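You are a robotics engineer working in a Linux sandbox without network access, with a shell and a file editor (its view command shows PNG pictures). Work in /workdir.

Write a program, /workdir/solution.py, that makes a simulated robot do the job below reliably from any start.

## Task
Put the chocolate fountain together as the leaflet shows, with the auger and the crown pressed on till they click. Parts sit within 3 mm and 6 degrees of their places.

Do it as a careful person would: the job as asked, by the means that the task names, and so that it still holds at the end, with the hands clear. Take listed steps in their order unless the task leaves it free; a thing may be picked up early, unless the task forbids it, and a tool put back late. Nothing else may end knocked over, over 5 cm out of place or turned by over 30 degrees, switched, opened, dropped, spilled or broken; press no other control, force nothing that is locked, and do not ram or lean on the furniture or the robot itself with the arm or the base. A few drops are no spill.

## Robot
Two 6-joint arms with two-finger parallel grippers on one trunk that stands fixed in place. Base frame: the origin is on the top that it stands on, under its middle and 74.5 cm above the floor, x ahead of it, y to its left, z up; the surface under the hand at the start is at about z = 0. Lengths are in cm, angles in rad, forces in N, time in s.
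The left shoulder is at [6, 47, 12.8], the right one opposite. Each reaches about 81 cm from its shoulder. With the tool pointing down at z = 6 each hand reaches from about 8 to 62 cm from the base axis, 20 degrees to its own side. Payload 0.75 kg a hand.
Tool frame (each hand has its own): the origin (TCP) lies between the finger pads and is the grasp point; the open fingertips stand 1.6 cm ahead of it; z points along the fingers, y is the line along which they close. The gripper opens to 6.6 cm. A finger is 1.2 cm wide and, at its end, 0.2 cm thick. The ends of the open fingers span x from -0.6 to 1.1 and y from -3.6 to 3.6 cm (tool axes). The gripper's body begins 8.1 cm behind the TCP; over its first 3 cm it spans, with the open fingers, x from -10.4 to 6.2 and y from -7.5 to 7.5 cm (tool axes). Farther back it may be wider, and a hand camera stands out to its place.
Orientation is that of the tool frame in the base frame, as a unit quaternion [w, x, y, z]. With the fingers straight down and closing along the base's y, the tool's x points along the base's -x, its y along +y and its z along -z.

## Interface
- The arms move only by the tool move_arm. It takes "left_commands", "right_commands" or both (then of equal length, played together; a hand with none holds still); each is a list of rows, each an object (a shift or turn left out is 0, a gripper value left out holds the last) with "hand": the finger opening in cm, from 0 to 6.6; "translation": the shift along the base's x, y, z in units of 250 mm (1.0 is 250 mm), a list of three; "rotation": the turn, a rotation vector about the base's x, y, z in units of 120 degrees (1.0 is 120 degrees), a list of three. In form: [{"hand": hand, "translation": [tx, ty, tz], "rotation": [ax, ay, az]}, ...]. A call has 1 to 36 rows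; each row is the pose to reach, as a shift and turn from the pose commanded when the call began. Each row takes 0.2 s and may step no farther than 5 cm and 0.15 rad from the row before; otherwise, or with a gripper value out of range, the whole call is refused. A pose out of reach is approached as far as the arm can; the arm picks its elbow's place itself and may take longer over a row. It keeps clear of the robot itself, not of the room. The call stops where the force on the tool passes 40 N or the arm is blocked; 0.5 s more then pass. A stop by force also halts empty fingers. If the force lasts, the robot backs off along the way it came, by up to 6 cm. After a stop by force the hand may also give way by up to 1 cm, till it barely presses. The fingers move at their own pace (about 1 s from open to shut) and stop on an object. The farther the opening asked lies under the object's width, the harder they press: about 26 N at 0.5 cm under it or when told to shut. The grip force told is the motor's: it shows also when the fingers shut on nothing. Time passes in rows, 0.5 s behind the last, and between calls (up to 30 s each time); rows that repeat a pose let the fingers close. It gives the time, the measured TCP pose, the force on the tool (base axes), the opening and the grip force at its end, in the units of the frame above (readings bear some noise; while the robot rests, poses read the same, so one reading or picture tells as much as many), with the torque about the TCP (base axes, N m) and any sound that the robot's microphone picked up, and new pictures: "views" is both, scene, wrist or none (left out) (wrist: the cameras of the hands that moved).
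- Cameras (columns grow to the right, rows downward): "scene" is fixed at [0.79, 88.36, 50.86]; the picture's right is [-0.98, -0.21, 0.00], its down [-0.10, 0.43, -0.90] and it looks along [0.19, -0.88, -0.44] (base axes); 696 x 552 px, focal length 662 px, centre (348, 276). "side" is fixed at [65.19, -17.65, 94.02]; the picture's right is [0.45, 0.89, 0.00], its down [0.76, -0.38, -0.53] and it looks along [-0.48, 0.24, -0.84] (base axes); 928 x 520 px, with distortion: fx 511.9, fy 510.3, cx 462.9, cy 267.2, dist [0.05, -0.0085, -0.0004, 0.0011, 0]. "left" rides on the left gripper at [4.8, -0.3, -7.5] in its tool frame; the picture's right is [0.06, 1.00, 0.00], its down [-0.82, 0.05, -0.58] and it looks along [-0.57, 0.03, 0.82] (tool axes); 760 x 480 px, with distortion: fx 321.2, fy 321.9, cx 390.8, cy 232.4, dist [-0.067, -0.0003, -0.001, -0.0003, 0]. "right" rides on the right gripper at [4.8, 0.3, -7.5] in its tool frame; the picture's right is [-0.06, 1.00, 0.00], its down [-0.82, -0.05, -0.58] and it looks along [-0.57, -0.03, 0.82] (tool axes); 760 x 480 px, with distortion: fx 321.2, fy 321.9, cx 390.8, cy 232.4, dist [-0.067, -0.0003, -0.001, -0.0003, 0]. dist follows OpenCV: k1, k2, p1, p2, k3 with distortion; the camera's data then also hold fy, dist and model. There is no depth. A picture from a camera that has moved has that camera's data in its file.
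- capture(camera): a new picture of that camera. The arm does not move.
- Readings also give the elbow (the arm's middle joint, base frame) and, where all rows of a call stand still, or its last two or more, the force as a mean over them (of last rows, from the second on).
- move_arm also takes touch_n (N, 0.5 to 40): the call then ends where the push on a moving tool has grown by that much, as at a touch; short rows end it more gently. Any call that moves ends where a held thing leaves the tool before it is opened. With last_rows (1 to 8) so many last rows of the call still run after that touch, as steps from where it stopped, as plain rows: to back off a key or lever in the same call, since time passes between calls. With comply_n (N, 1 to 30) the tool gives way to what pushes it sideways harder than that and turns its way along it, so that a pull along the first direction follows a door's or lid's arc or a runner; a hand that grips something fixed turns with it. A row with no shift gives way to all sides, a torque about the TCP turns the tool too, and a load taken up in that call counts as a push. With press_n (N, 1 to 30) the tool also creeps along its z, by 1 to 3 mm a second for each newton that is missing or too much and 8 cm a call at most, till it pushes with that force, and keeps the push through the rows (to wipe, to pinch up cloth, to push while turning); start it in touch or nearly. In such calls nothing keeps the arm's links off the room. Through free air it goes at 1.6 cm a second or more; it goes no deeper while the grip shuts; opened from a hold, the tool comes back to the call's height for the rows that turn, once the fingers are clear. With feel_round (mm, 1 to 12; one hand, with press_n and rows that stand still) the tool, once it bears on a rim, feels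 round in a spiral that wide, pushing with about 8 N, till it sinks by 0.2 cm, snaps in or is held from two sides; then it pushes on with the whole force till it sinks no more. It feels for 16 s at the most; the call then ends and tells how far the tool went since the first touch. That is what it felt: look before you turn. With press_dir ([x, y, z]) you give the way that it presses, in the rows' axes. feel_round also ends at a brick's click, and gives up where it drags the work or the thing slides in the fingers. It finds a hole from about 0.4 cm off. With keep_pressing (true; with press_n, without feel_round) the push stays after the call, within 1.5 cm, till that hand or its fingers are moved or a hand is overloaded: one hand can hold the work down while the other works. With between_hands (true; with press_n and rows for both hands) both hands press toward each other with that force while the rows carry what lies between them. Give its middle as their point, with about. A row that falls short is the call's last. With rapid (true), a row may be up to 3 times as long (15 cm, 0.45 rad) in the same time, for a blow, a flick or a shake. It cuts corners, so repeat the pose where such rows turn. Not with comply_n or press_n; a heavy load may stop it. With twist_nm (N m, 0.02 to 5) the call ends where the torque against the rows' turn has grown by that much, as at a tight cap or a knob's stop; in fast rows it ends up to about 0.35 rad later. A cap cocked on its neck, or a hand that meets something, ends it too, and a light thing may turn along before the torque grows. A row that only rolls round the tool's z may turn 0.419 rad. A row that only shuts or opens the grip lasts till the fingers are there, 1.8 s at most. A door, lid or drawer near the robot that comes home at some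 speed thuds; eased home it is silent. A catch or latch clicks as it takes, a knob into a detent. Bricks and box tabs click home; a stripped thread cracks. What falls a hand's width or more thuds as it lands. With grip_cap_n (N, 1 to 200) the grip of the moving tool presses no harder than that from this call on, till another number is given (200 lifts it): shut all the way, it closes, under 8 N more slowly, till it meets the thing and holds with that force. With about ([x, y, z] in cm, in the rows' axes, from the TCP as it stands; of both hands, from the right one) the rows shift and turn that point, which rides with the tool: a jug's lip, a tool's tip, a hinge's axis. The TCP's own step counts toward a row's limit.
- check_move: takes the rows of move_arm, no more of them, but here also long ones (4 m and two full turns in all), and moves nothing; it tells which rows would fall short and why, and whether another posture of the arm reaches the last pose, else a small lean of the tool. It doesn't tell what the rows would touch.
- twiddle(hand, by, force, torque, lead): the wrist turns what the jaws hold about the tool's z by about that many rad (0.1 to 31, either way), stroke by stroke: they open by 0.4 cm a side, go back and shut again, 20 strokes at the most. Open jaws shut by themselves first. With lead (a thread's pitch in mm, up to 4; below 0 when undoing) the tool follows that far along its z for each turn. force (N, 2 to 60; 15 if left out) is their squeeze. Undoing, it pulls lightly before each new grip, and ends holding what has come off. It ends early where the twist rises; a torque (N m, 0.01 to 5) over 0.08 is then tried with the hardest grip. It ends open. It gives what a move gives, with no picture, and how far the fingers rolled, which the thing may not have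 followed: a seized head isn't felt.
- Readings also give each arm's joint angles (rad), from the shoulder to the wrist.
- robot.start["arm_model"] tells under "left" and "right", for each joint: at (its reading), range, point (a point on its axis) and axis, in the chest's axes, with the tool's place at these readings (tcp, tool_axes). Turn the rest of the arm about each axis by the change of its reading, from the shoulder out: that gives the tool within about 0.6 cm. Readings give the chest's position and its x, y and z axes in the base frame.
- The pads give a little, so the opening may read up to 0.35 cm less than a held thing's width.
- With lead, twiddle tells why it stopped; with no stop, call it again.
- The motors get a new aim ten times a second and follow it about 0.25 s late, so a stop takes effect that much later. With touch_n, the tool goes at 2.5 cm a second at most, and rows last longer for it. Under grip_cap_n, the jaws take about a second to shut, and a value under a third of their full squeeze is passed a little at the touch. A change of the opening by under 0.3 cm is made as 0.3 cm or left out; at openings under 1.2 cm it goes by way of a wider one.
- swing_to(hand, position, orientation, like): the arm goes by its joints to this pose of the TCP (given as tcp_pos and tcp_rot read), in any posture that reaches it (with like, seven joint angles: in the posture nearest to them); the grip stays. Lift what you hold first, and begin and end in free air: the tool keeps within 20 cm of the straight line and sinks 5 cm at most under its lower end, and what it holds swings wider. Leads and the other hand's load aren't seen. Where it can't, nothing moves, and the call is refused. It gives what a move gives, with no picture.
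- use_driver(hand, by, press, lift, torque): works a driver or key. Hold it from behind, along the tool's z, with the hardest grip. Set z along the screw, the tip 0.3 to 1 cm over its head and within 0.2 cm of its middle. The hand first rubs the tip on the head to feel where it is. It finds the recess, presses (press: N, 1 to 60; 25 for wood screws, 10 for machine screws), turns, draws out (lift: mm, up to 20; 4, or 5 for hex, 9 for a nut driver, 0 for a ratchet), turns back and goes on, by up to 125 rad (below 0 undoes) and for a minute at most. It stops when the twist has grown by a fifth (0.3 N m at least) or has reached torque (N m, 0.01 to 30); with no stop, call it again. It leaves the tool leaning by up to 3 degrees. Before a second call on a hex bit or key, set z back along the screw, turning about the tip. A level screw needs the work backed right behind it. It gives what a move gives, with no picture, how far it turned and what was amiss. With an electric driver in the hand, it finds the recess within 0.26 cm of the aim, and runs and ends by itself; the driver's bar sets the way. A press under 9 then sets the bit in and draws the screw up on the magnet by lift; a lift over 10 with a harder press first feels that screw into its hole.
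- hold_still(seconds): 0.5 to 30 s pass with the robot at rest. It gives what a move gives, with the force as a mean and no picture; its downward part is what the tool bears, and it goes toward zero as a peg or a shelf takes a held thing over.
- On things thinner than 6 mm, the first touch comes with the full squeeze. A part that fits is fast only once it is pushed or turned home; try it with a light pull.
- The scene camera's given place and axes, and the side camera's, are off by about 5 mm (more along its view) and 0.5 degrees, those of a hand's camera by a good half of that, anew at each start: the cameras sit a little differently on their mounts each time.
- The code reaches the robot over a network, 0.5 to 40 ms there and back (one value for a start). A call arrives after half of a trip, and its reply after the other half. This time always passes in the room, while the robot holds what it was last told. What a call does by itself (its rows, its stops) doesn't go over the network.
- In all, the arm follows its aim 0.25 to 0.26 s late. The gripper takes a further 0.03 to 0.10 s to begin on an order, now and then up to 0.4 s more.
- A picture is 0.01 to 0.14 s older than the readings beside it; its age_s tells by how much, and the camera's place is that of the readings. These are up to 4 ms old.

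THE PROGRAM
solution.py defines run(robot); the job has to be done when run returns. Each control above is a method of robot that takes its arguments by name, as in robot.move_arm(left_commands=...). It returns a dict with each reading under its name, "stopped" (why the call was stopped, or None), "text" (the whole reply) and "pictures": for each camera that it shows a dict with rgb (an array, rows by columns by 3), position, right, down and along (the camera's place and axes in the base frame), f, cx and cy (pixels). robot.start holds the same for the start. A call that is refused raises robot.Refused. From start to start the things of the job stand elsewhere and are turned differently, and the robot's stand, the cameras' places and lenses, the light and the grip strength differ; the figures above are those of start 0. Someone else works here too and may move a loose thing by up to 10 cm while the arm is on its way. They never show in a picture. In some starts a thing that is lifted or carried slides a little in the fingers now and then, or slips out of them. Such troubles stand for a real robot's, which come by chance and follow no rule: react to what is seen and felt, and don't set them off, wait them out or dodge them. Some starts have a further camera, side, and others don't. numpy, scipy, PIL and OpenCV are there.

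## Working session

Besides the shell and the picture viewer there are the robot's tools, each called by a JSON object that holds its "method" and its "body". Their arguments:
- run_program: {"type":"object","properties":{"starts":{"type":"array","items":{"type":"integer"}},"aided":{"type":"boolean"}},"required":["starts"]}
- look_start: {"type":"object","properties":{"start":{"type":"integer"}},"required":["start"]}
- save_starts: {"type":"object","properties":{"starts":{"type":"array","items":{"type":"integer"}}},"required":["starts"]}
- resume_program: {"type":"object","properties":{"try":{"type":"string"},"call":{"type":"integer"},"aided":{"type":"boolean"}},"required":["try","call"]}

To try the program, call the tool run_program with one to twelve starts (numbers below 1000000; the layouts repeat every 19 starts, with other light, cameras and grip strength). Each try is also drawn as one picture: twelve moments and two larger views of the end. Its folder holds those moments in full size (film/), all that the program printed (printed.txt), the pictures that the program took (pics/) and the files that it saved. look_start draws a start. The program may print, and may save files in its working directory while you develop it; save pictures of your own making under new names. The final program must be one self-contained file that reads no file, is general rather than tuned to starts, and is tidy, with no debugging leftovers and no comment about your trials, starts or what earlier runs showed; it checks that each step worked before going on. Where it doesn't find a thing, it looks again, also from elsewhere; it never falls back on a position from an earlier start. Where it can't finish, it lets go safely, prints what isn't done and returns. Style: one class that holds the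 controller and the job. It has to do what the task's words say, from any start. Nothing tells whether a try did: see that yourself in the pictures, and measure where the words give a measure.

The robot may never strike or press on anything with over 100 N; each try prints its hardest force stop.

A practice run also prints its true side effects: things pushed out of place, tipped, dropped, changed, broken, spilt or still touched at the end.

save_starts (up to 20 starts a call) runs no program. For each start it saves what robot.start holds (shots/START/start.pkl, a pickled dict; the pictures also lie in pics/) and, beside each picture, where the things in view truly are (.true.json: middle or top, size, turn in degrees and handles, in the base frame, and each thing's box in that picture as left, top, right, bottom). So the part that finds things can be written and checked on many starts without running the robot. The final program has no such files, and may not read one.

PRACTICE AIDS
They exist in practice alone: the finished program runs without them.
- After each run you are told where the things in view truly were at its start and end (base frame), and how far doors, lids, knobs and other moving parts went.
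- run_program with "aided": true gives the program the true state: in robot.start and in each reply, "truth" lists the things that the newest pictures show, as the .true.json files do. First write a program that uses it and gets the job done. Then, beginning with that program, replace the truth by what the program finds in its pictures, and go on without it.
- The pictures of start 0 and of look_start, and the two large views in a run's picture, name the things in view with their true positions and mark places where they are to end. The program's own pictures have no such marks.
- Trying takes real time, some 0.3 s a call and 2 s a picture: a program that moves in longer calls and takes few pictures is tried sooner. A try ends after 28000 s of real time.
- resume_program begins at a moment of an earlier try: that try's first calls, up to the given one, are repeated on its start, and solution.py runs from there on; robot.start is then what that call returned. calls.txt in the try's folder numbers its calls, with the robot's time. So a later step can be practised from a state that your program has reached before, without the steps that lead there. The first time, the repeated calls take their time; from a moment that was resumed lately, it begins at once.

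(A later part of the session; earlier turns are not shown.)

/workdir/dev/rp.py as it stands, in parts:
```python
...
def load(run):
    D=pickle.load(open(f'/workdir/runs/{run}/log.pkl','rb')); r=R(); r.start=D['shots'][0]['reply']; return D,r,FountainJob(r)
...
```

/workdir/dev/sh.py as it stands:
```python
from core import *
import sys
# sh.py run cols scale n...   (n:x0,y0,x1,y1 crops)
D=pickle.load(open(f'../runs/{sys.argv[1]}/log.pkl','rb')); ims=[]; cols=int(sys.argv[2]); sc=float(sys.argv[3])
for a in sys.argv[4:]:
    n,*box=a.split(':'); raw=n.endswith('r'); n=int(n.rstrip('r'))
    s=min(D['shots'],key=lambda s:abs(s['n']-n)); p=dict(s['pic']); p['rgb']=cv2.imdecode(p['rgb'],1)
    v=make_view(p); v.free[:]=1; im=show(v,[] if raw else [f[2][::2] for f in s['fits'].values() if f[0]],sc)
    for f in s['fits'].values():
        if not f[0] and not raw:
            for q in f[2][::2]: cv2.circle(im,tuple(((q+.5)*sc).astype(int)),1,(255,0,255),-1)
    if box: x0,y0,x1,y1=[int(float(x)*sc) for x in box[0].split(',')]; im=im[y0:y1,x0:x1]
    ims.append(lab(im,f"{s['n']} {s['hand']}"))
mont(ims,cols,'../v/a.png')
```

```bash
cd /workdir/dev; for s in 0 1 2 3 4 10 13 17; do grep -E "DROP|IDENT auger" ../runs/019_start$s/log.txt | grep -v "^\[3[0-3] " | cut -c1-150 | sed "s/^/$s /"; done; python3 - <<'EOF'
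import pickle
for s in (1,2,13):
    D=pickle.load(open(f'../runs/019_start{s}/log.pkl','rb')); print(D['shots'][-1]['truth']['auger'], [e['n'] for e in D['shots'][-14:]])
EOF
python3 sh.py 019_start13 3 .67 119r 121r 124r 126r 129r 131r
```

```text
0 [114 241.6]  DROP 6
0 [156 361.1]  IDENT auger [23.23 19.42  0.38] tilt [ 0.5 -0.1] ERR [-0.4  -0.2  -0.02] true z 0.4 tilt 1 0.2718030374269926 [23.7, 19.6, 8.0] 25.9s
1 [111 250.1]  DROP 10
1 [154 375.9]  IDENT auger MISSING 0.18 [8.5, 11.2, 1.2] 16.2s
2 [169 406.8]  DROP 6
2 [211 525.0]  IDENT auger MISSING 0.18 [22.8, 21.2, 7.8] 18.0s
3 [125 252.5]  DROP 6
3 [167 373.8]  IDENT auger MISSING 0.18 [33.9, 35.1, 1.6] 18.6s
4 [117 239.4]  DROP 3
4 [160 368.8]  IDENT auger MISSING 0.18 [32.2, 20.8, 1.5] 18.2s
10 [108 237.8]  DROP 6
10 [150 356.3]  IDENT auger [26.49  4.21  6.19] tilt [-0.  0.] ERR [  8.19 -17.19   5.99] true z 0.2 tilt 16 0.18667145417286798 [18.3, 21.4, 7.8] 15.2s
10 [199 518.5]  IDENT auger [26.5   4.2   6.19] tilt [-0.   0.1] ERR [  8.2  -17.19   5.99] true z 0.2 tilt 16 0.233574051123399 [18.3, 21.4, 7.8] 10.4s
10 [285 765.8]  IDENT auger [26.51  4.19  6.19] tilt [-0.1  0.1] ERR [  8.21 -17.2    5.99] true z 0.2 tilt 16 0.1897904391472156 [18.3, 21.4, 7.8] 13.3s
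13 [109 246.5]  DROP 10
13 [152 372.9]  IDENT auger MISSING 0.18 [23.4, 28.5, 1.8] 17.3s
17 [118 237.2]  DROP 3
17 [162 365.1]  IDENT auger [20.91 -2.18  6.19] tilt [0.2 0.1] ERR [ -4.06 -16.47  11.99] true z 0.1 tilt 93 0.20068975595327523 [25.0, 14.3, 1.8] 15.8s
17 [286 709.5]  IDENT auger [20.91 -2.19  6.19] tilt [0.2 0.1] ERR [ -4.06 -16.48  11.99] true z 0.1 tilt 93 0.18903723583191434 [25.0, 14.3, 1.8] 11.8s
{'name': 'auger', 'centre': [8.5, 11.2, 1.2], 'size': [2.3, 2.3, 15.2], 'yaw': 93.0, 'tilt': 90, 'foot_top_z': [-0.3, 2.6], 'n': 154} [122, 124, 126, 128, 130, 132, 136, 140, 142, 144, 146, 148, 150, 154]
{'name': 'auger', 'centre': [22.8, 21.2, 7.8], 'size': [2.3, 2.3, 15.2], 'yaw': -103.0, 'tilt': 16, 'foot_top_z': [0.1, 15.6], 'n': 211} [179, 181, 183, 185, 187, 189, 193, 197, 199, 201, 203, 205, 207, 211]
{'name': 'auger', 'centre': [23.4, 28.5, 1.8], 'size': [2.3, 2.3, 15.2], 'yaw': -80.0, 'tilt': 87, 'foot_top_z': [-0.1, 3.8], 'n': 152} [120, 122, 124, 126, 128, 130, 134, 138, 140, 142, 144, 146, 148, 152]
```

View /workdir/v/a.png

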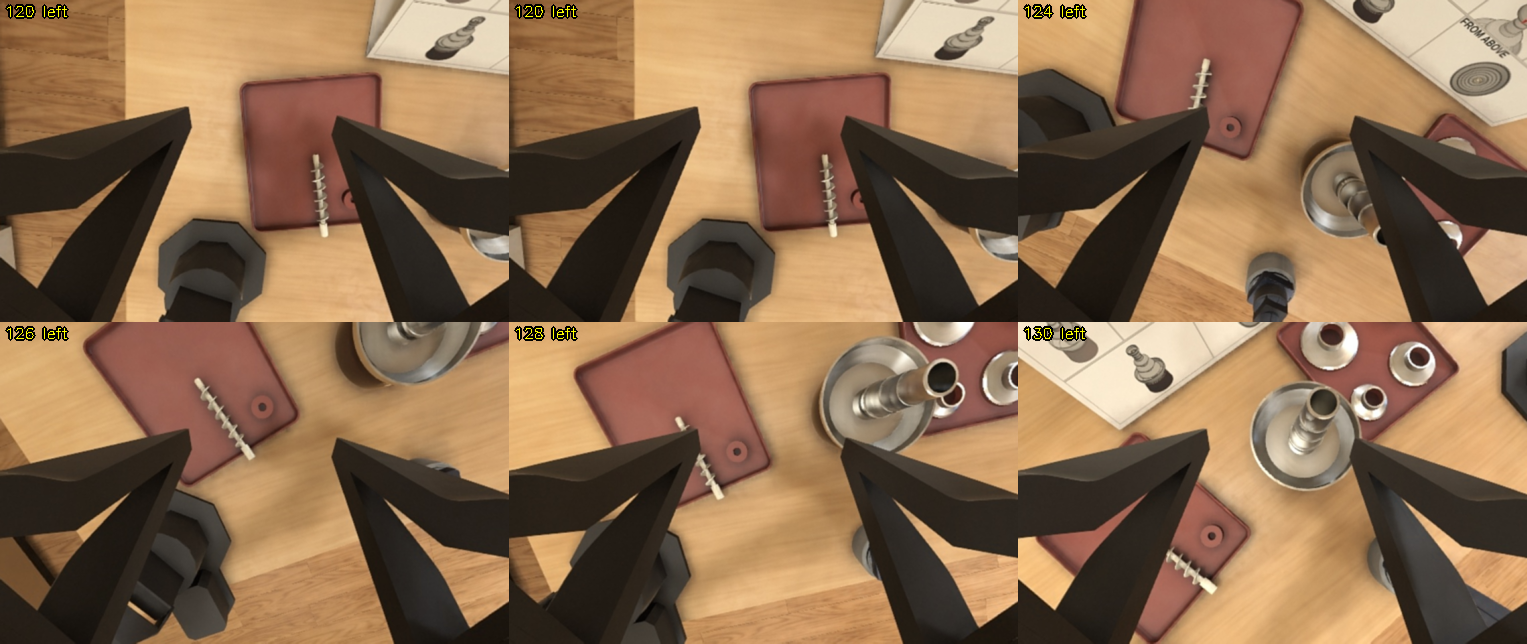

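```bash
cd /workdir && cp src/final_017.py solution.py && wc -l solution.py src/p*.py && cat src/mk.sh && cat src/p3_job.py
```

```text
  1044 solution.py
   205 src/p1_geom.py
   198 src/p2_vis.py
   641 src/p3_job.py
  2088 total
cd /workdir/src; cat p1_geom.py p2_vis.py p3_job.py > final.py
if [ "$1" = final ]; then cp final.py ../solution.py; else cat final.py dbg.py $1 > ../solution.py; fi
python3 -c "import ast;ast.parse(open('/workdir/solution.py').read())"; wc -l final.py
class FountainJob:
    """The estimator, the arm controller and the job. A step that goes wrong raises RuntimeError."""

    def __init__(self, robot):
        self.robot, self.reply = robot, robot.start
        self.command = {hand: self.reading(hand) for hand in HANDS}
        self.aim = self.joints()
        self.sense = {hand: np.ones(6, int) for hand in HANDS}
        self.trim = {hand: np.zeros((3, 6)) for hand in HANDS}
        self.random = np.random.default_rng(1)
        self.todo, self.clicked, self.taken_from = list(STEPS), set(), {}
        cameras = {hand + ' camera': hand for hand in HANDS}
        deviations = {**dict.fromkeys(HANDS, ARM_ERRORS), **dict.fromkeys(cameras, [.25, .25, .4, .006, .006, .006]),
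                      **dict.fromkeys(SECTIONS, [0] * 6)}
        ends = np.cumsum([len(values) for values in deviations.values()])
        self.slot = {name: slice(end - len(deviations[name]), end) for name, end in zip(deviations, ends)}
        self.belief = SimpleNamespace(
            parent=dict(cameras), local={name: from_twist(MOUNT[hand]) for name, hand in cameras.items()},
            errors={hand: 0 * ARM_ERRORS for hand in HANDS},
            spread=spread_of(*np.concatenate(list(deviations.values()))))

    # ---- Readings and the filter ----

    def reading(self, hand):
        rotation = Rotation.from_quat(np.roll(self.reply[hand + '_tcp_rot'], -1)).as_matrix()
        return pose_of(self.reply[hand + '_tcp_pos'], rotation)

    def joints(self):
        angles = {hand: solve_arm(hand, self.reading(hand), -.05) for hand in HANDS}
        for hand, signs in zip(HANDS, ([-1, 1, 1, -1, 1, -1], 1)):
            if angles[hand] is None:
                angles[hand] = np.delete(self.reply[hand + '_joint angles'], 2) * signs
        return angles

    def opening(self, hand):
        return self.reply[hand + '_gripper_width']

    def parts(self, *parents):
        """The known parts that rest on the table (None), on the base or in a hand; all if none is named."""
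        known = self.belief.parent
        return [name for name in LARGEST_FIRST if name in known and (not parents or known[name] in parents)]

    def locate(self, frame, joints):
        """A frame's true pose, and its twist in base axes per unit of each error in the filter."""
        if frame is None:
            return np.eye(4), np.zeros((6, len(self.belief.spread)))
        pose, effect = self.locate(self.belief.parent.get(frame), joints)
        if frame in HANDS:
            arm = chain(frame, joints[frame])
            basis = error_basis(arm)
            pose = arm.pose @ from_twist(basis @ self.belief.errors[frame])
        else:
            pose, basis = pose @ self.belief.local[frame], np.eye(6)
        effect[:, self.slot[frame]] = adjoint(pose) @ basis
        return pose, effect

    def relative(self, frame, origin, joints=None):
        """A frame's pose in the axes of origin, and its own twist per unit of each error."""
        (pose, effect), (zero, zero_effect) = (self.locate(f, joints or self.joints()) for f in (frame, origin))
        return inverse(zero) @ pose, adjoint(inverse(pose)) @ (effect - zero_effect)

    def pose(self, frame, origin=None):
        return self.relative(frame, origin)[0]

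    def attach(self, name, parent, spread, pose=None):
        """Lets a part ride on parent from now on; with a pose, all that was known of it is dropped."""
        belief, slot = self.belief, self.slot[name]
        carry = np.eye(len(belief.spread))
        belief.local[name], carry[slot] = self.relative(name, parent) if pose is None else (pose, 0)
        belief.parent[name] = parent
        belief.spread = carry @ belief.spread @ carry.T
        belief.spread[slot, slot] += spread

    def slack(self, name):
        """The covariance of what may have happened to a part unseen: a nudge, or a slide in the grip."""
        slack, slot, parent = np.zeros_like(self.belief.spread), self.slot[name], self.belief.parent[name]
        spin = .15 * (name == 'auger')
        if parent in HANDS:
            grip = adjoint(pose_of([0, 0, STEPS[name].grip + .3], self.belief.local[name][:3, :3].T))
            slack[slot, slot] = grip @ spread_of(.25, .06, .25, .02, .07, .02) @ grip.T + spread_of(0, 0, .4, 0, 0, spin)
        elif parent is None:
            slack[slot, slot] = spread_of(.4, .4, .03, .008, .008, spin)
        elif name in self.todo:
            slack[slot, slot] = spread_of(.08, .08, .15, .02, .02, spin)
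        elif name == self.marker('base'):
            return self.slack('base')
        return slack

    def measure(self, shot, name, shape, slack=0, least=.2):
        """Fits an outline to a picture and, if it agrees well enough, corrects the filter by it."""
        belief, at_work = self.belief, name in self.todo[:1]
        pose, effect = self.relative(name, shot.camera, shot.joints)
        found = fit(shot.view, pose, effect @ belief.spread @ effect.T, shape)
        if found.count and found.quality < .35 and np.any(slack):
            moved = fit(shot.view, pose, effect @ (belief.spread + slack) @ effect.T, shape)
            if moved.quality > found.quality + (.04 if at_work else .09):
                found = moved
        found.good = found.quality > least
        if not found.good:
            return found
        noise = np.linalg.inv(found.information + 1e-3 * np.eye(6))
        surprise = found.twist + noise @ found.prior @ found.twist
        sight = .003 * np.r_[inverse(pose)[:3, 3], 0, 0, 0]
        noise += spread_of(.02, .02, .02, .004, .004, .004) + np.outer(sight, sight)
        if surprise @ np.linalg.solve(effect @ belief.spread @ effect.T + noise, surprise) > 18:
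            found.good = found.count >= 50 and found.quality > (.2 if at_work or found.count >= 100 else .3)
            if not found.good:
                return found
            belief.spread = belief.spread + slack
        shared = effect @ belief.spread
        gain = np.linalg.solve(shared @ effect.T + noise, shared).T
        spread, change = belief.spread - gain @ shared, gain @ surprise
        belief.spread = (spread + spread.T) / 2
        for hand in HANDS:
            belief.errors[hand] += change[self.slot[hand]]
        for frame, local in belief.local.items():
            belief.local[frame] = local @ from_twist(change[self.slot[frame]])
        return found

    # ---- Looking ----

    def shoot(self, hand, calibrate=False):
        """Takes a picture with a hand's camera; the fingers in it tell how the camera is mounted."""
        picture = self.robot.capture(camera=hand)['pictures'][hand]
        shot = SimpleNamespace(camera=hand + ' camera', joints=self.joints(), watching=not calibrate)
        if calibrate:
            shot.view = make_view(picture)
            self.measure(shot, hand, lambda eye: finger_outline(self.opening(hand)), least=.3)
        hulls = [apply(self.pose(each, shot.camera), points) for each in HANDS for hull in FINGER_HULLS
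                 for points in both_fingers(hull, self.opening(each))]
        shot.view = make_view(picture, [hull for hull in hulls if hull[:, 2].min() > 0])
        return shot

    def see(self, shot, name, doubt=1):
        """Measures one part in a picture, leaving out the edges that other parts hide."""
        others = {each: self.relative(name, each, shot.joints)[0] for each in self.parts() if each != name}
        eyes = {each: self.relative(shot.camera, each, shot.joints)[0][:3, 3] for each in others}

        def shape(eye, spacing=.0125):
            points, tangents = outline(name, eye, spacing)
            for each, pose in others.items():
                if np.linalg.norm(pose[:2, 3]) < 25:
                    keep = ~hidden(each, apply(pose, points), eyes[each])
                    points, tangents = points[keep], tangents[keep]
            scant = len(points) < 45 and spacing > .01 and name in self.todo[:1]
            return shape(eye, .006) if scant else (points, tangents)

        return self.measure(shot, name, shape, doubt * self.slack(name), .17)

    def look(self, *hands):
        """Measures all parts in new pictures of these hands, and returns the names of those seen."""
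        for name in self.parts(*HANDS):
            self.belief.spread += .06 * self.slack(name)
        seen = set()
        for hand in hands:
            shot = self.shoot(hand)
            near = [name for name in self.parts() if np.linalg.norm(self.pose(name, shot.camera)[:3, 3]) < 45]
            seen |= {name for name in near if self.see(shot, name).good}
        return seen | {self.belief.parent[name] for name in seen if name not in self.todo}

    def expect(self, names, *hands):
        """Makes sure of these parts. One that a wider search doesn't show either counts as lost."""
        for name in set(names) - self.look(*hands):
            if not any(self.see(self.shoot(hand), self.marker(name), 6).good for hand in hands[::-1]):
                if name not in self.parts(*HANDS):
                    del self.belief.parent[name]
                raise RuntimeError(f'the {name} is not seen where it should be')

    def marker(self, name):
        """The part by which this one is recognised: the bowl stands in for the base that it covers."""
        return 'bowl' if name == 'base' and 'bowl' not in self.todo else name

    def overlaps(self, name, pose):
        return any(np.hypot(*(self.pose(each) - pose)[:2, 3]) < .75 * (RADIUS[each] + RADIUS[name])
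                   for each in self.parts(None) if each != name)

    def guesses(self, name, shots):
        """Places where a part may be: what it rests on, its pose, the spread of that, a picture to try first."""
        marker, found = self.marker(name), []
        lift = STEPS[marker].seat if marker != name else 0
        rest = pose_of([0, 0, lift if name == 'base' else .3])
        for shot in shots:
            camera = self.relative(shot.camera, None, shot.joints)[0]
            found += [(merit, raised(pose, -lift), shot) for merit, pose in scan(shot.view, camera, marker, rest)[:12]
                      if not self.overlaps(name, pose)][:2]
        for _, pose, shot in sorted(found, key=lambda guess: -guess[0])[:8]:
            yield None, pose, (1, 1, .03 if name == 'base' else .2, .004, .004), shot
        if name == self.todo[0] and name in self.taken_from and 'base' in self.parts():
            for height in np.arange(STEPS[name].seat, self.headroom(), 1.2):
                for shot in (shot for shot in shots if shot.watching):
                    yield 'base', pose_of([0, 0, height]), (.1, .1, .35, *[.2 / HEIGHT[name]] * 2), shot

    def identify(self, name, shots):
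        """Searches the pictures for a part, and keeps the place that they bear out best."""
        before, best, marker = self.belief, (.18, None), self.marker(name)
        for parent, pose, spread, first in list(self.guesses(name, shots)):
            for spin in np.arange(6 if name == 'auger' else 1) * np.pi / 3:
                self.belief = deepcopy(before)
                self.attach(name, parent, spread_of(*spread, .3 * (name == 'auger')), pose @ from_twist([0] * 5 + [spin]))
                fits = [self.see(first, marker, 0)]
                if fits[0].good:
                    fits += [self.see(shot, marker, 0) for shot in shots if shot is not first]
                weights = np.array([found.share ** 2 for found in fits])
                merit = weights @ [found.quality for found in fits] / (weights.sum() + .3)
                if merit > best[0] and (parent or not self.overlaps(name, self.pose(name))):
                    best = merit, self.belief
        self.belief = best[1] or before
        return best[0]

    def survey(self, hand, scatter):
        """Takes pictures over a hand's half of the table, from places up to scatter off the usual ones."""
        self.park(other(hand))
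        for x, y, offset, pitch in SURVEY:
            point = np.array([x, y * np.sign(SHOULDER[hand][1]), 30]) + scatter * self.random.uniform([-.5, -1, 0], 1)
            self.travel(hand, pose_of(point, facing(hand, point, offset, pitch)))
            yield self.shoot(hand, calibrate=True)
        if 'base' in self.parts():
            self.watch(hand)
            yield self.shoot(hand)

    def find(self):
        """Finds all parts whose place isn't known, looking again from elsewhere while one is missing."""
        for scatter in (0, 4, 6, None):
            missing = [name for name in LARGEST_FIRST if name not in self.parts()]
            if not missing:
                return
            if scatter is None:
                raise RuntimeError('not found: ' + ', '.join(missing))
            shots = []
            for shot in (shot for hand in HANDS for shot in self.survey(hand, scatter)):
                shots.append(shot)
                for name in self.parts():
                    self.see(shot, name)
            for name in missing:
                self.identify(name, shots)

    # ---- Moving ----

    def joints_for(self, hand, pose, margin=.02):
        """The joint readings at which the tool truly has this pose, or None."""
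        joints = solve_arm(hand, pose, -.05)
        for _ in range(2):
            if joints is not None:
                error = from_twist(error_basis(chain(hand, joints)) @ self.belief.errors[hand])
                joints = solve_arm(hand, pose @ inverse(error), margin)
        return joints

    def note(self, reply):
        """Takes in a reply; the farther an arm has moved, the less is known of its wandering error."""
        before, self.reply = self.joints(), reply
        if re.search('heard:.*(snap|click)', reply['text']):
            self.clicked.update(self.todo[:1])
        for hand, joints in self.joints().items():
            kept = np.exp(-np.linalg.norm(joints - before[hand]) - .01)
            rest = slice(self.slot[hand].start, self.slot[hand].start + 6)
            self.belief.errors[hand][:6] *= kept
            self.belief.spread[rest] *= kept
            self.belief.spread[:, rest] *= kept
            self.belief.spread[rest, rest] += (1 - kept ** 2) * spread_of(*ARM_ERRORS[:6])

    def send(self, hand, commands):
        """Plays commanded joint angles as rows of move_arm, splitting steps that are too long."""
        poses = [self.command[hand]]
        for joints in commands:
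            start = poses[-1]
            step = to_twist(inverse(start) @ chain(hand, joints).pose)
            count = int(max(np.linalg.norm(step[:3]) / 4.8, np.linalg.norm(step[3:]) / .145)) + 1
            poses += [start @ from_twist(step * (i + 1) / count) for i in range(count)]
< truncated lines 278-361 >
...nts).pose[2, 3] for joints in (up[-1], down[0]))
        for joints in across:
            arm = chain(hand, joints)
            joints[1] += max(level - arm.pose[2, 3], 0) / min(arm.jacobian[2, 1], -10)
        self.trim[hand] /= 2
        self.drive(hand, [*up, *across, *down])

    def obstacles(self, ignored=()):
        """Cylinders round the parts, the table top, the robot's stand and all that lies behind the parts."""
        posts = {name: (self.pose(name), np.maximum(SECTIONS[name][:, 0], FLIGHT.radius), SECTIONS[name][:, 1])
                 for name in self.parts(None, 'base')}
        back = max([42] + [post[0][0, 3] + RADIUS[name] for name, post in posts.items()])
        return [*(post for name, post in posts.items() if name not in ignored),
                (np.eye(4), 200, .5), (pose_of([-3, 0, 0]), 8, 100), (pose_of([back + 204, 0, 0]), 200, 10),
                *((pose_of(SHOULDER[hand] * [1, 1, 0]), 7, 14) for hand in HANDS)]

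    def approaches(self, hand, frame, past, pitch, rise, obstacles):
        """The free ways, all round a frame's z, to bring the fingertips to its origin and to rise from there."""
        ways = []
        for heading in np.radians(np.arange(0, 360, 8)):
            axes = tool_axes(heading, np.radians(pitch))
            pose = frame @ pose_of(past * np.cross([0, 0, 1], axes[:, 1]) - axes @ TIP, axes)
            path = [self.joints_for(hand, raised(pose, height), .07) for height in np.linspace(0, rise, 4)]
            if any(joints is None for joints in path):
                continue
            arm = chain(hand, path[0])
            gaps = clearances(arm, obstacles)
            if gaps.min() > .8:
                askew = np.arccos(np.clip(pose[:3, 1] @ facing(hand, pose[:3, 3], 0, 0)[:, 1], -1, 1))
                cramped = max(14 - np.hypot(*(arm.points[4] - SHOULDER[hand])[:2]), 0)
                straight = max(.45 - min(joints[4] for joints in path), 0)
                cost = askew + cramped / 4 + 8 * straight + 8 * abs(pose[2, 1]) + (np.maximum(3.5 - gaps, 0) ** 2).sum()
                ways.append(SimpleNamespace(hand=hand, pose=pose, cost=cost, rolls=path[-1][3::2]))
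        return ways

    def park(self, hand):
        point = SHOULDER[hand] * [1, .75, 0] + [26, 0, 32]
        self.travel(hand, pose_of(point, facing(hand, point, 20, 25)))

    def anchor(self, hand):
        """Parks the arm and gives it its command anew as a whole, since rows only ever shift it."""
        self.park(hand)
        pose = self.command[hand]
        orientation = np.roll(Rotation.from_matrix(pose[:3, :3]).as_quat(), 1)
        self.note(self.robot.swing_to(hand=hand, position=pose[:3, 3].tolist(), orientation=orientation.tolist()))

    def watch(self, hand):
        """Holds the idle hand where its camera sees the fountain from the side."""
        base = self.pose('base')[:3, 3]
        line = (SHOULDER[hand] - base)[:2] + [14, 0]
        axes = tool_axes(np.arctan2(-line[1], -line[0]), np.radians(80))
        for distance, height in [(24, 26), (24, 29), (21, 29), (28, 29), (18, 32)]:
            pose = pose_of([*(base[:2] + distance * line / np.linalg.norm(line)), height], axes)
            joints = self.joints_for(hand, pose, .05)
            if joints is not None and clearances(chain(hand, joints), self.obstacles()).min() > 2:
                return self.travel(hand, pose)
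        self.park(hand)

    # ---- The job ----

    def wake(self):
        """Draws both hands back to their own sides, with their cameras turned up front."""
        for hand in HANDS:
            pose = self.pose(hand)
            line = (pose[:3, 3] - SHOULDER[hand])[:2]
            pose[:3, 3] = *(SHOULDER[hand][:2] + 30 * line / np.linalg.norm(line)), 32
            self.glide(hand, pose, 3)
        for hand in HANDS:
            self.anchor(hand)

    def gap(self, name, mouth):
        """Where a part's leading end is, counted from the middle of a mouth."""
        guide, level, height = mouth
        return along(self.pose(name, guide), height)[:3, 3] - [0, 0, level]

    def threaded(self, name):
        """Whether the part has entered its first mouth, so that the fountain would keep it."""
        guide, level, _ = mouth = STEPS[name].mouths[0]
        gap = self.gap(name, mouth)
        return np.hypot(*gap[:2]) < 1 and gap[2] < -.3 and tilt(self.pose(name)) < .6

    def seated(self, name):
        pose = self.pose(name, 'base')
        middle = along(pose, HEIGHT[name] / 2)[:3, 3] - [0, 0, STEPS[name].seat + HEIGHT[name] / 2]
        proud = .9 if name == 'auger' and name not in self.clicked else .35
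        return np.hypot(*middle[:2]) < .5 and -.35 < middle[2] < proud and tilt(pose) < .08

    def gripped(self, name, hand):
        return abs(self.opening(hand) - STEPS[name].width) < .6

    def plan(self, name):
        """The best ways for one hand to take the part where it is and to hold it on its seat."""
        step, best = STEPS[name], (np.inf, None, None)
        fountain = ['base', name, *self.parts('base')]
        source, target = along(self.pose(name), step.grip), along(self.pose('base'), step.seat + step.grip)
        there, here = self.obstacles(fountain), self.obstacles(fountain if self.threaded(name) else [name])
        for far, hand in enumerate(sorted(HANDS, key=lambda hand: SHOULDER[hand][1] * (target - source)[1, 3])):
            for rank, pitch in enumerate(step.pitches):
                handicap = 6 * far + rank / 2
                if handicap < best[0]:
                    takes = self.approaches(hand, source, step.past, pitch, max(17 + step.grip - source[2, 3], 9), here)
                    puts = self.approaches(hand, target, step.past, pitch, self.headroom() + .5 - step.seat, there)
                    best = min([best] + [(handicap + take.cost + put.cost + .4 * sum((take.rolls - put.rolls) ** 2), take, put)
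                                         for take in takes for put in puts], key=lambda option: option[0])
        if best[1] is None:
            raise RuntimeError(f'there is no free way to carry the {name}')
        return best[1:]

    def close_in(self, name, way, level, heights):
        """Comes down on a level of a part look by look, following it as the pictures place it."""
        offset = (way.pose - along(self.pose(name), level))[:3, 3]
        self.travel(way.hand, raised(way.pose, heights[0]))
        for height in heights[1:]:
            self.expect([name], *(HANDS if name in ['base', *self.parts('base')] else [way.hand]))
            shift = (along(self.pose(name), level) - way.pose)[:3, 3] + offset
            if np.linalg.norm(shift) > .7 + height / 3:
                raise RuntimeError(f'the {name} has moved')
            way.pose[:3, 3] += shift
            self.glide(way.hand, raised(way.pose, height), .8)
            self.settle(way.hand, .15 + height / 20)

    def pick(self, name, take):
        step, hand = STEPS[name], take.hand
        self.close_in(name, take, step.grip, (9, 3.3, 0, 0))
        self.grip(hand, *(step.width + np.array([1.5, .7, .25, -.2, -1.2])))
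        if not self.gripped(name, hand):
            del self.belief.parent[name]
            raise RuntimeError(f'the fingers did not close on the {name}')
        self.taken_from[name] = self.pose(name), take.pose
        self.attach(name, hand, spread_of(.1, .1, .05, 0, 0, 0))
        self.belief.spread += .3 * self.slack(name)

    def carry(self, name, put):
        """Lifts the held part, sees that it has come along, and brings it over the fountain."""
        hand = put.hand
        self.glide(hand, raised(self.pose(hand), 3), .6)
        self.expect([name], hand)
        self.travel(hand, raised(put.pose, self.headroom() + .5 - STEPS[name].seat))

    def holding(self, name, mouth, gap):
        """The tool's pose that holds the part upright, with its leading end at gap from the mouth."""
        guide, level, height = mouth
        axes = self.pose(name)[:3, :3]
        point = along(self.pose(guide), level)[:3, 3] + gap - [0, 0, height]
        pose = pose_of(point, turn(np.cross(axes[:, 2], [0, 0, 1])) @ axes) @ inverse(self.belief.local[name])
        if not min(STEPS[name].pitches) - 6 < 180 - np.degrees(tilt(pose)) < max(STEPS[name].pitches) + 15:
            raise RuntimeError(f'the {name} has turned in the fingers')
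        return pose

    def line_up(self, name, mouth, gap):
        """Brings the held part to gap from a mouth, and corrects by the pictures till it is there."""
        hand = self.belief.parent[name]
        for _ in range(4):
            self.glide(hand, self.holding(name, mouth, gap), .6)
            self.settle(hand)
            self.expect([name, 'base'], other(hand), hand)
            miss = self.gap(name, mouth) - gap
            if np.hypot(*miss[:2]) < .1 and abs(miss[2]) < .3 and tilt(self.pose(name)) < .025:
                return

    def thread(self, name, mouth):
        """Lowers the held part a little way into a mouth; where it catches, tries again close by."""
        hand = self.belief.parent[name]
        for scatter in (0, .03, .08, .12, .15, None):
            if self.threaded(name) and self.gap(name, mouth)[2] < -.4:
                return
            if scatter is None:
                raise RuntimeError(f'the {name} catches on the {mouth[0]}')
            aside = np.r_[scatter * self.random.normal(size=2), 0]
            self.line_up(name, mouth, aside + [0, 0, .5])
            self.glide(hand, self.holding(name, mouth, aside - [0, 0, 1]), .25)
            self.expect([name, 'base'], other(hand), hand)

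    def lower(self, name):
        """Lowers the threaded part onto its seat, or as far as the fingers can follow the auger."""
        step, hand = STEPS[name], self.belief.parent[name]
        goal, drop = self.pose(hand), self.pose(name, 'base')[2, 3] - step.seat + .2
        if name == 'auger':
            drop = min(drop, apply(self.pose(hand, 'tower'), TIP)[2] - HEIGHT['tower'] - .65)
        goal[:2, 3] += (self.pose(step.mouths[-1][0]) - along(self.pose(name), step.grip))[:2, 3]
        self.glide(hand, raised(goal, -drop), .4)
        self.look(other(hand), hand)

    def release(self, name, parent):
        """Opens the fingers a little, draws them off upward and opens them wide."""
        hand = self.belief.parent[name]
        self.attach(name, parent, spread_of(.08, .08, .3, .03, .03, .2 * (name == 'auger')))
        self.grip(hand, *(STEPS[name].width + np.array([.3, 1.5])))
        self.glide(hand, raised(self.pose(hand), HEIGHT[name] - STEPS[name].grip + 1), .6)
        self.grip(hand, OPEN)

    def place(self, name):
        """Takes the part from where it is, on the table or caught on the fountain, to its seat."""
        take, put = self.plan(name)
        hand, threaded = take.hand, self.threaded(name)
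        if (take.pose - self.pose('base'))[1, 3] * np.sign(SHOULDER[hand][1]) < -5:
            self.park(other(hand))
        else:
            self.watch(other(hand))
        self.pick(name, take)
        if not threaded:
            self.carry(name, put)
        self.watch(other(hand))
        self.expect([name, 'base'], other(hand), hand)
        for mouth in STEPS[name].mouths:
            self.thread(name, mouth)
        self.lower(name)
        self.release(name, 'base')
        self.expect([name, 'base'], other(hand), hand)
        if not self.seated(name):
            raise RuntimeError(f'the {name} does not sit in its place')

    def press(self, name):
        """Pushes a seated part home with the fingertips, harder and harder till it clicks."""
        top, obstacles = along(self.pose(name), HEIGHT[name]), self.obstacles(self.parts('base'))
        ways = [way for hand in HANDS for way in self.approaches(hand, pose_of(top[:3, 3]), .2, 58, 4, obstacles)]
        if not ways:
            raise RuntimeError(f'there is no free way to press the {name}')
        way = min(ways, key=lambda way: way.cost + np.linalg.norm(way.pose - self.pose(way.hand)))
        hand, force = way.hand, 0
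        self.watch(other(hand))
        self.close_in(name, way, HEIGHT[name], (3, 1.2))
        self.grip(hand, PRESS_OPENING[name])
        self.close_in('base', way, top[2, 3], (1.2, .5))
        self.glide(hand, raised(way.pose, -.2), .2)
        while name not in self.clicked and force < 36 and np.linalg.norm(self.reply[hand + '_wrist_force']) < 34:
            force += 3
            self.drive(hand, [self.aim[hand]] * 3, force - np.array([2, 1, 0]))
        self.drive(hand, [self.aim[hand]] * 8, np.linspace(force, 0, 8))
        self.glide(hand, raised(way.pose, 2), .5)
        self.grip(hand, OPEN)
        self.expect([name, 'base'], other(hand), hand)
        if name not in self.clicked or not self.seated(name):
            raise RuntimeError(f'the {name} did not click home')

    def fit_part(self, name):
        """Does one step of the leaflet, or what is left of it."""
        self.find()
        if not self.seated(name):
            self.place(name)
        if name in PRESS_OPENING and name not in self.clicked:
            self.press(name)
        spin = to_twist(self.pose(name, 'base'))[5]
        self.attach(name, 'base', spread_of(.06, .06, .03, .004, .004, .2 * (name == 'auger')),
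                    from_twist([0, 0, STEPS[name].seat, 0, 0, spin]))
        self.todo.remove(name)

    def put_down(self, name):
        """Sets the held part back where it was taken from."""
        hand, (rest, take) = self.belief.parent[name], self.taken_from[name]
        goal = raised(take, (rest - take @ self.belief.local[name])[2, 3])
        self.travel(hand, raised(goal, 3))
        self.settle(hand)
        self.glide(hand, goal, .4)
        self.release(name, None)

    def recover(self):
        """Frees the hands: a part still held is left on the fountain if it is threaded, else set back."""
        for name in self.parts(*HANDS):
            if self.gripped(name, self.belief.parent[name]) and not self.threaded(name):
                self.put_down(name)
            del self.belief.parent[name]
        for hand in HANDS:
            self.grip(hand, OPEN)
            self.anchor(hand)

    def attempt(self, action, *arguments):
        """Runs an action and tells whether it went through."""
        try:
            action(*arguments)
        except (RuntimeError, self.robot.Refused) as setback:
            print(f'Setback: {setback}')
            return False
        return True

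    def run(self):
        self.attempt(self.wake)
        setbacks = 0
        while self.todo and setbacks < 5:
            if self.attempt(self.fit_part, self.todo[0]):
                setbacks = 0
            else:
                setbacks += 1
                self.attempt(self.recover)
        self.attempt(self.recover)
        print('Not done: ' + ', '.join(self.todo) if self.todo else 'The fountain is put together.')


def run(robot):
    FountainJob(robot).run()
```

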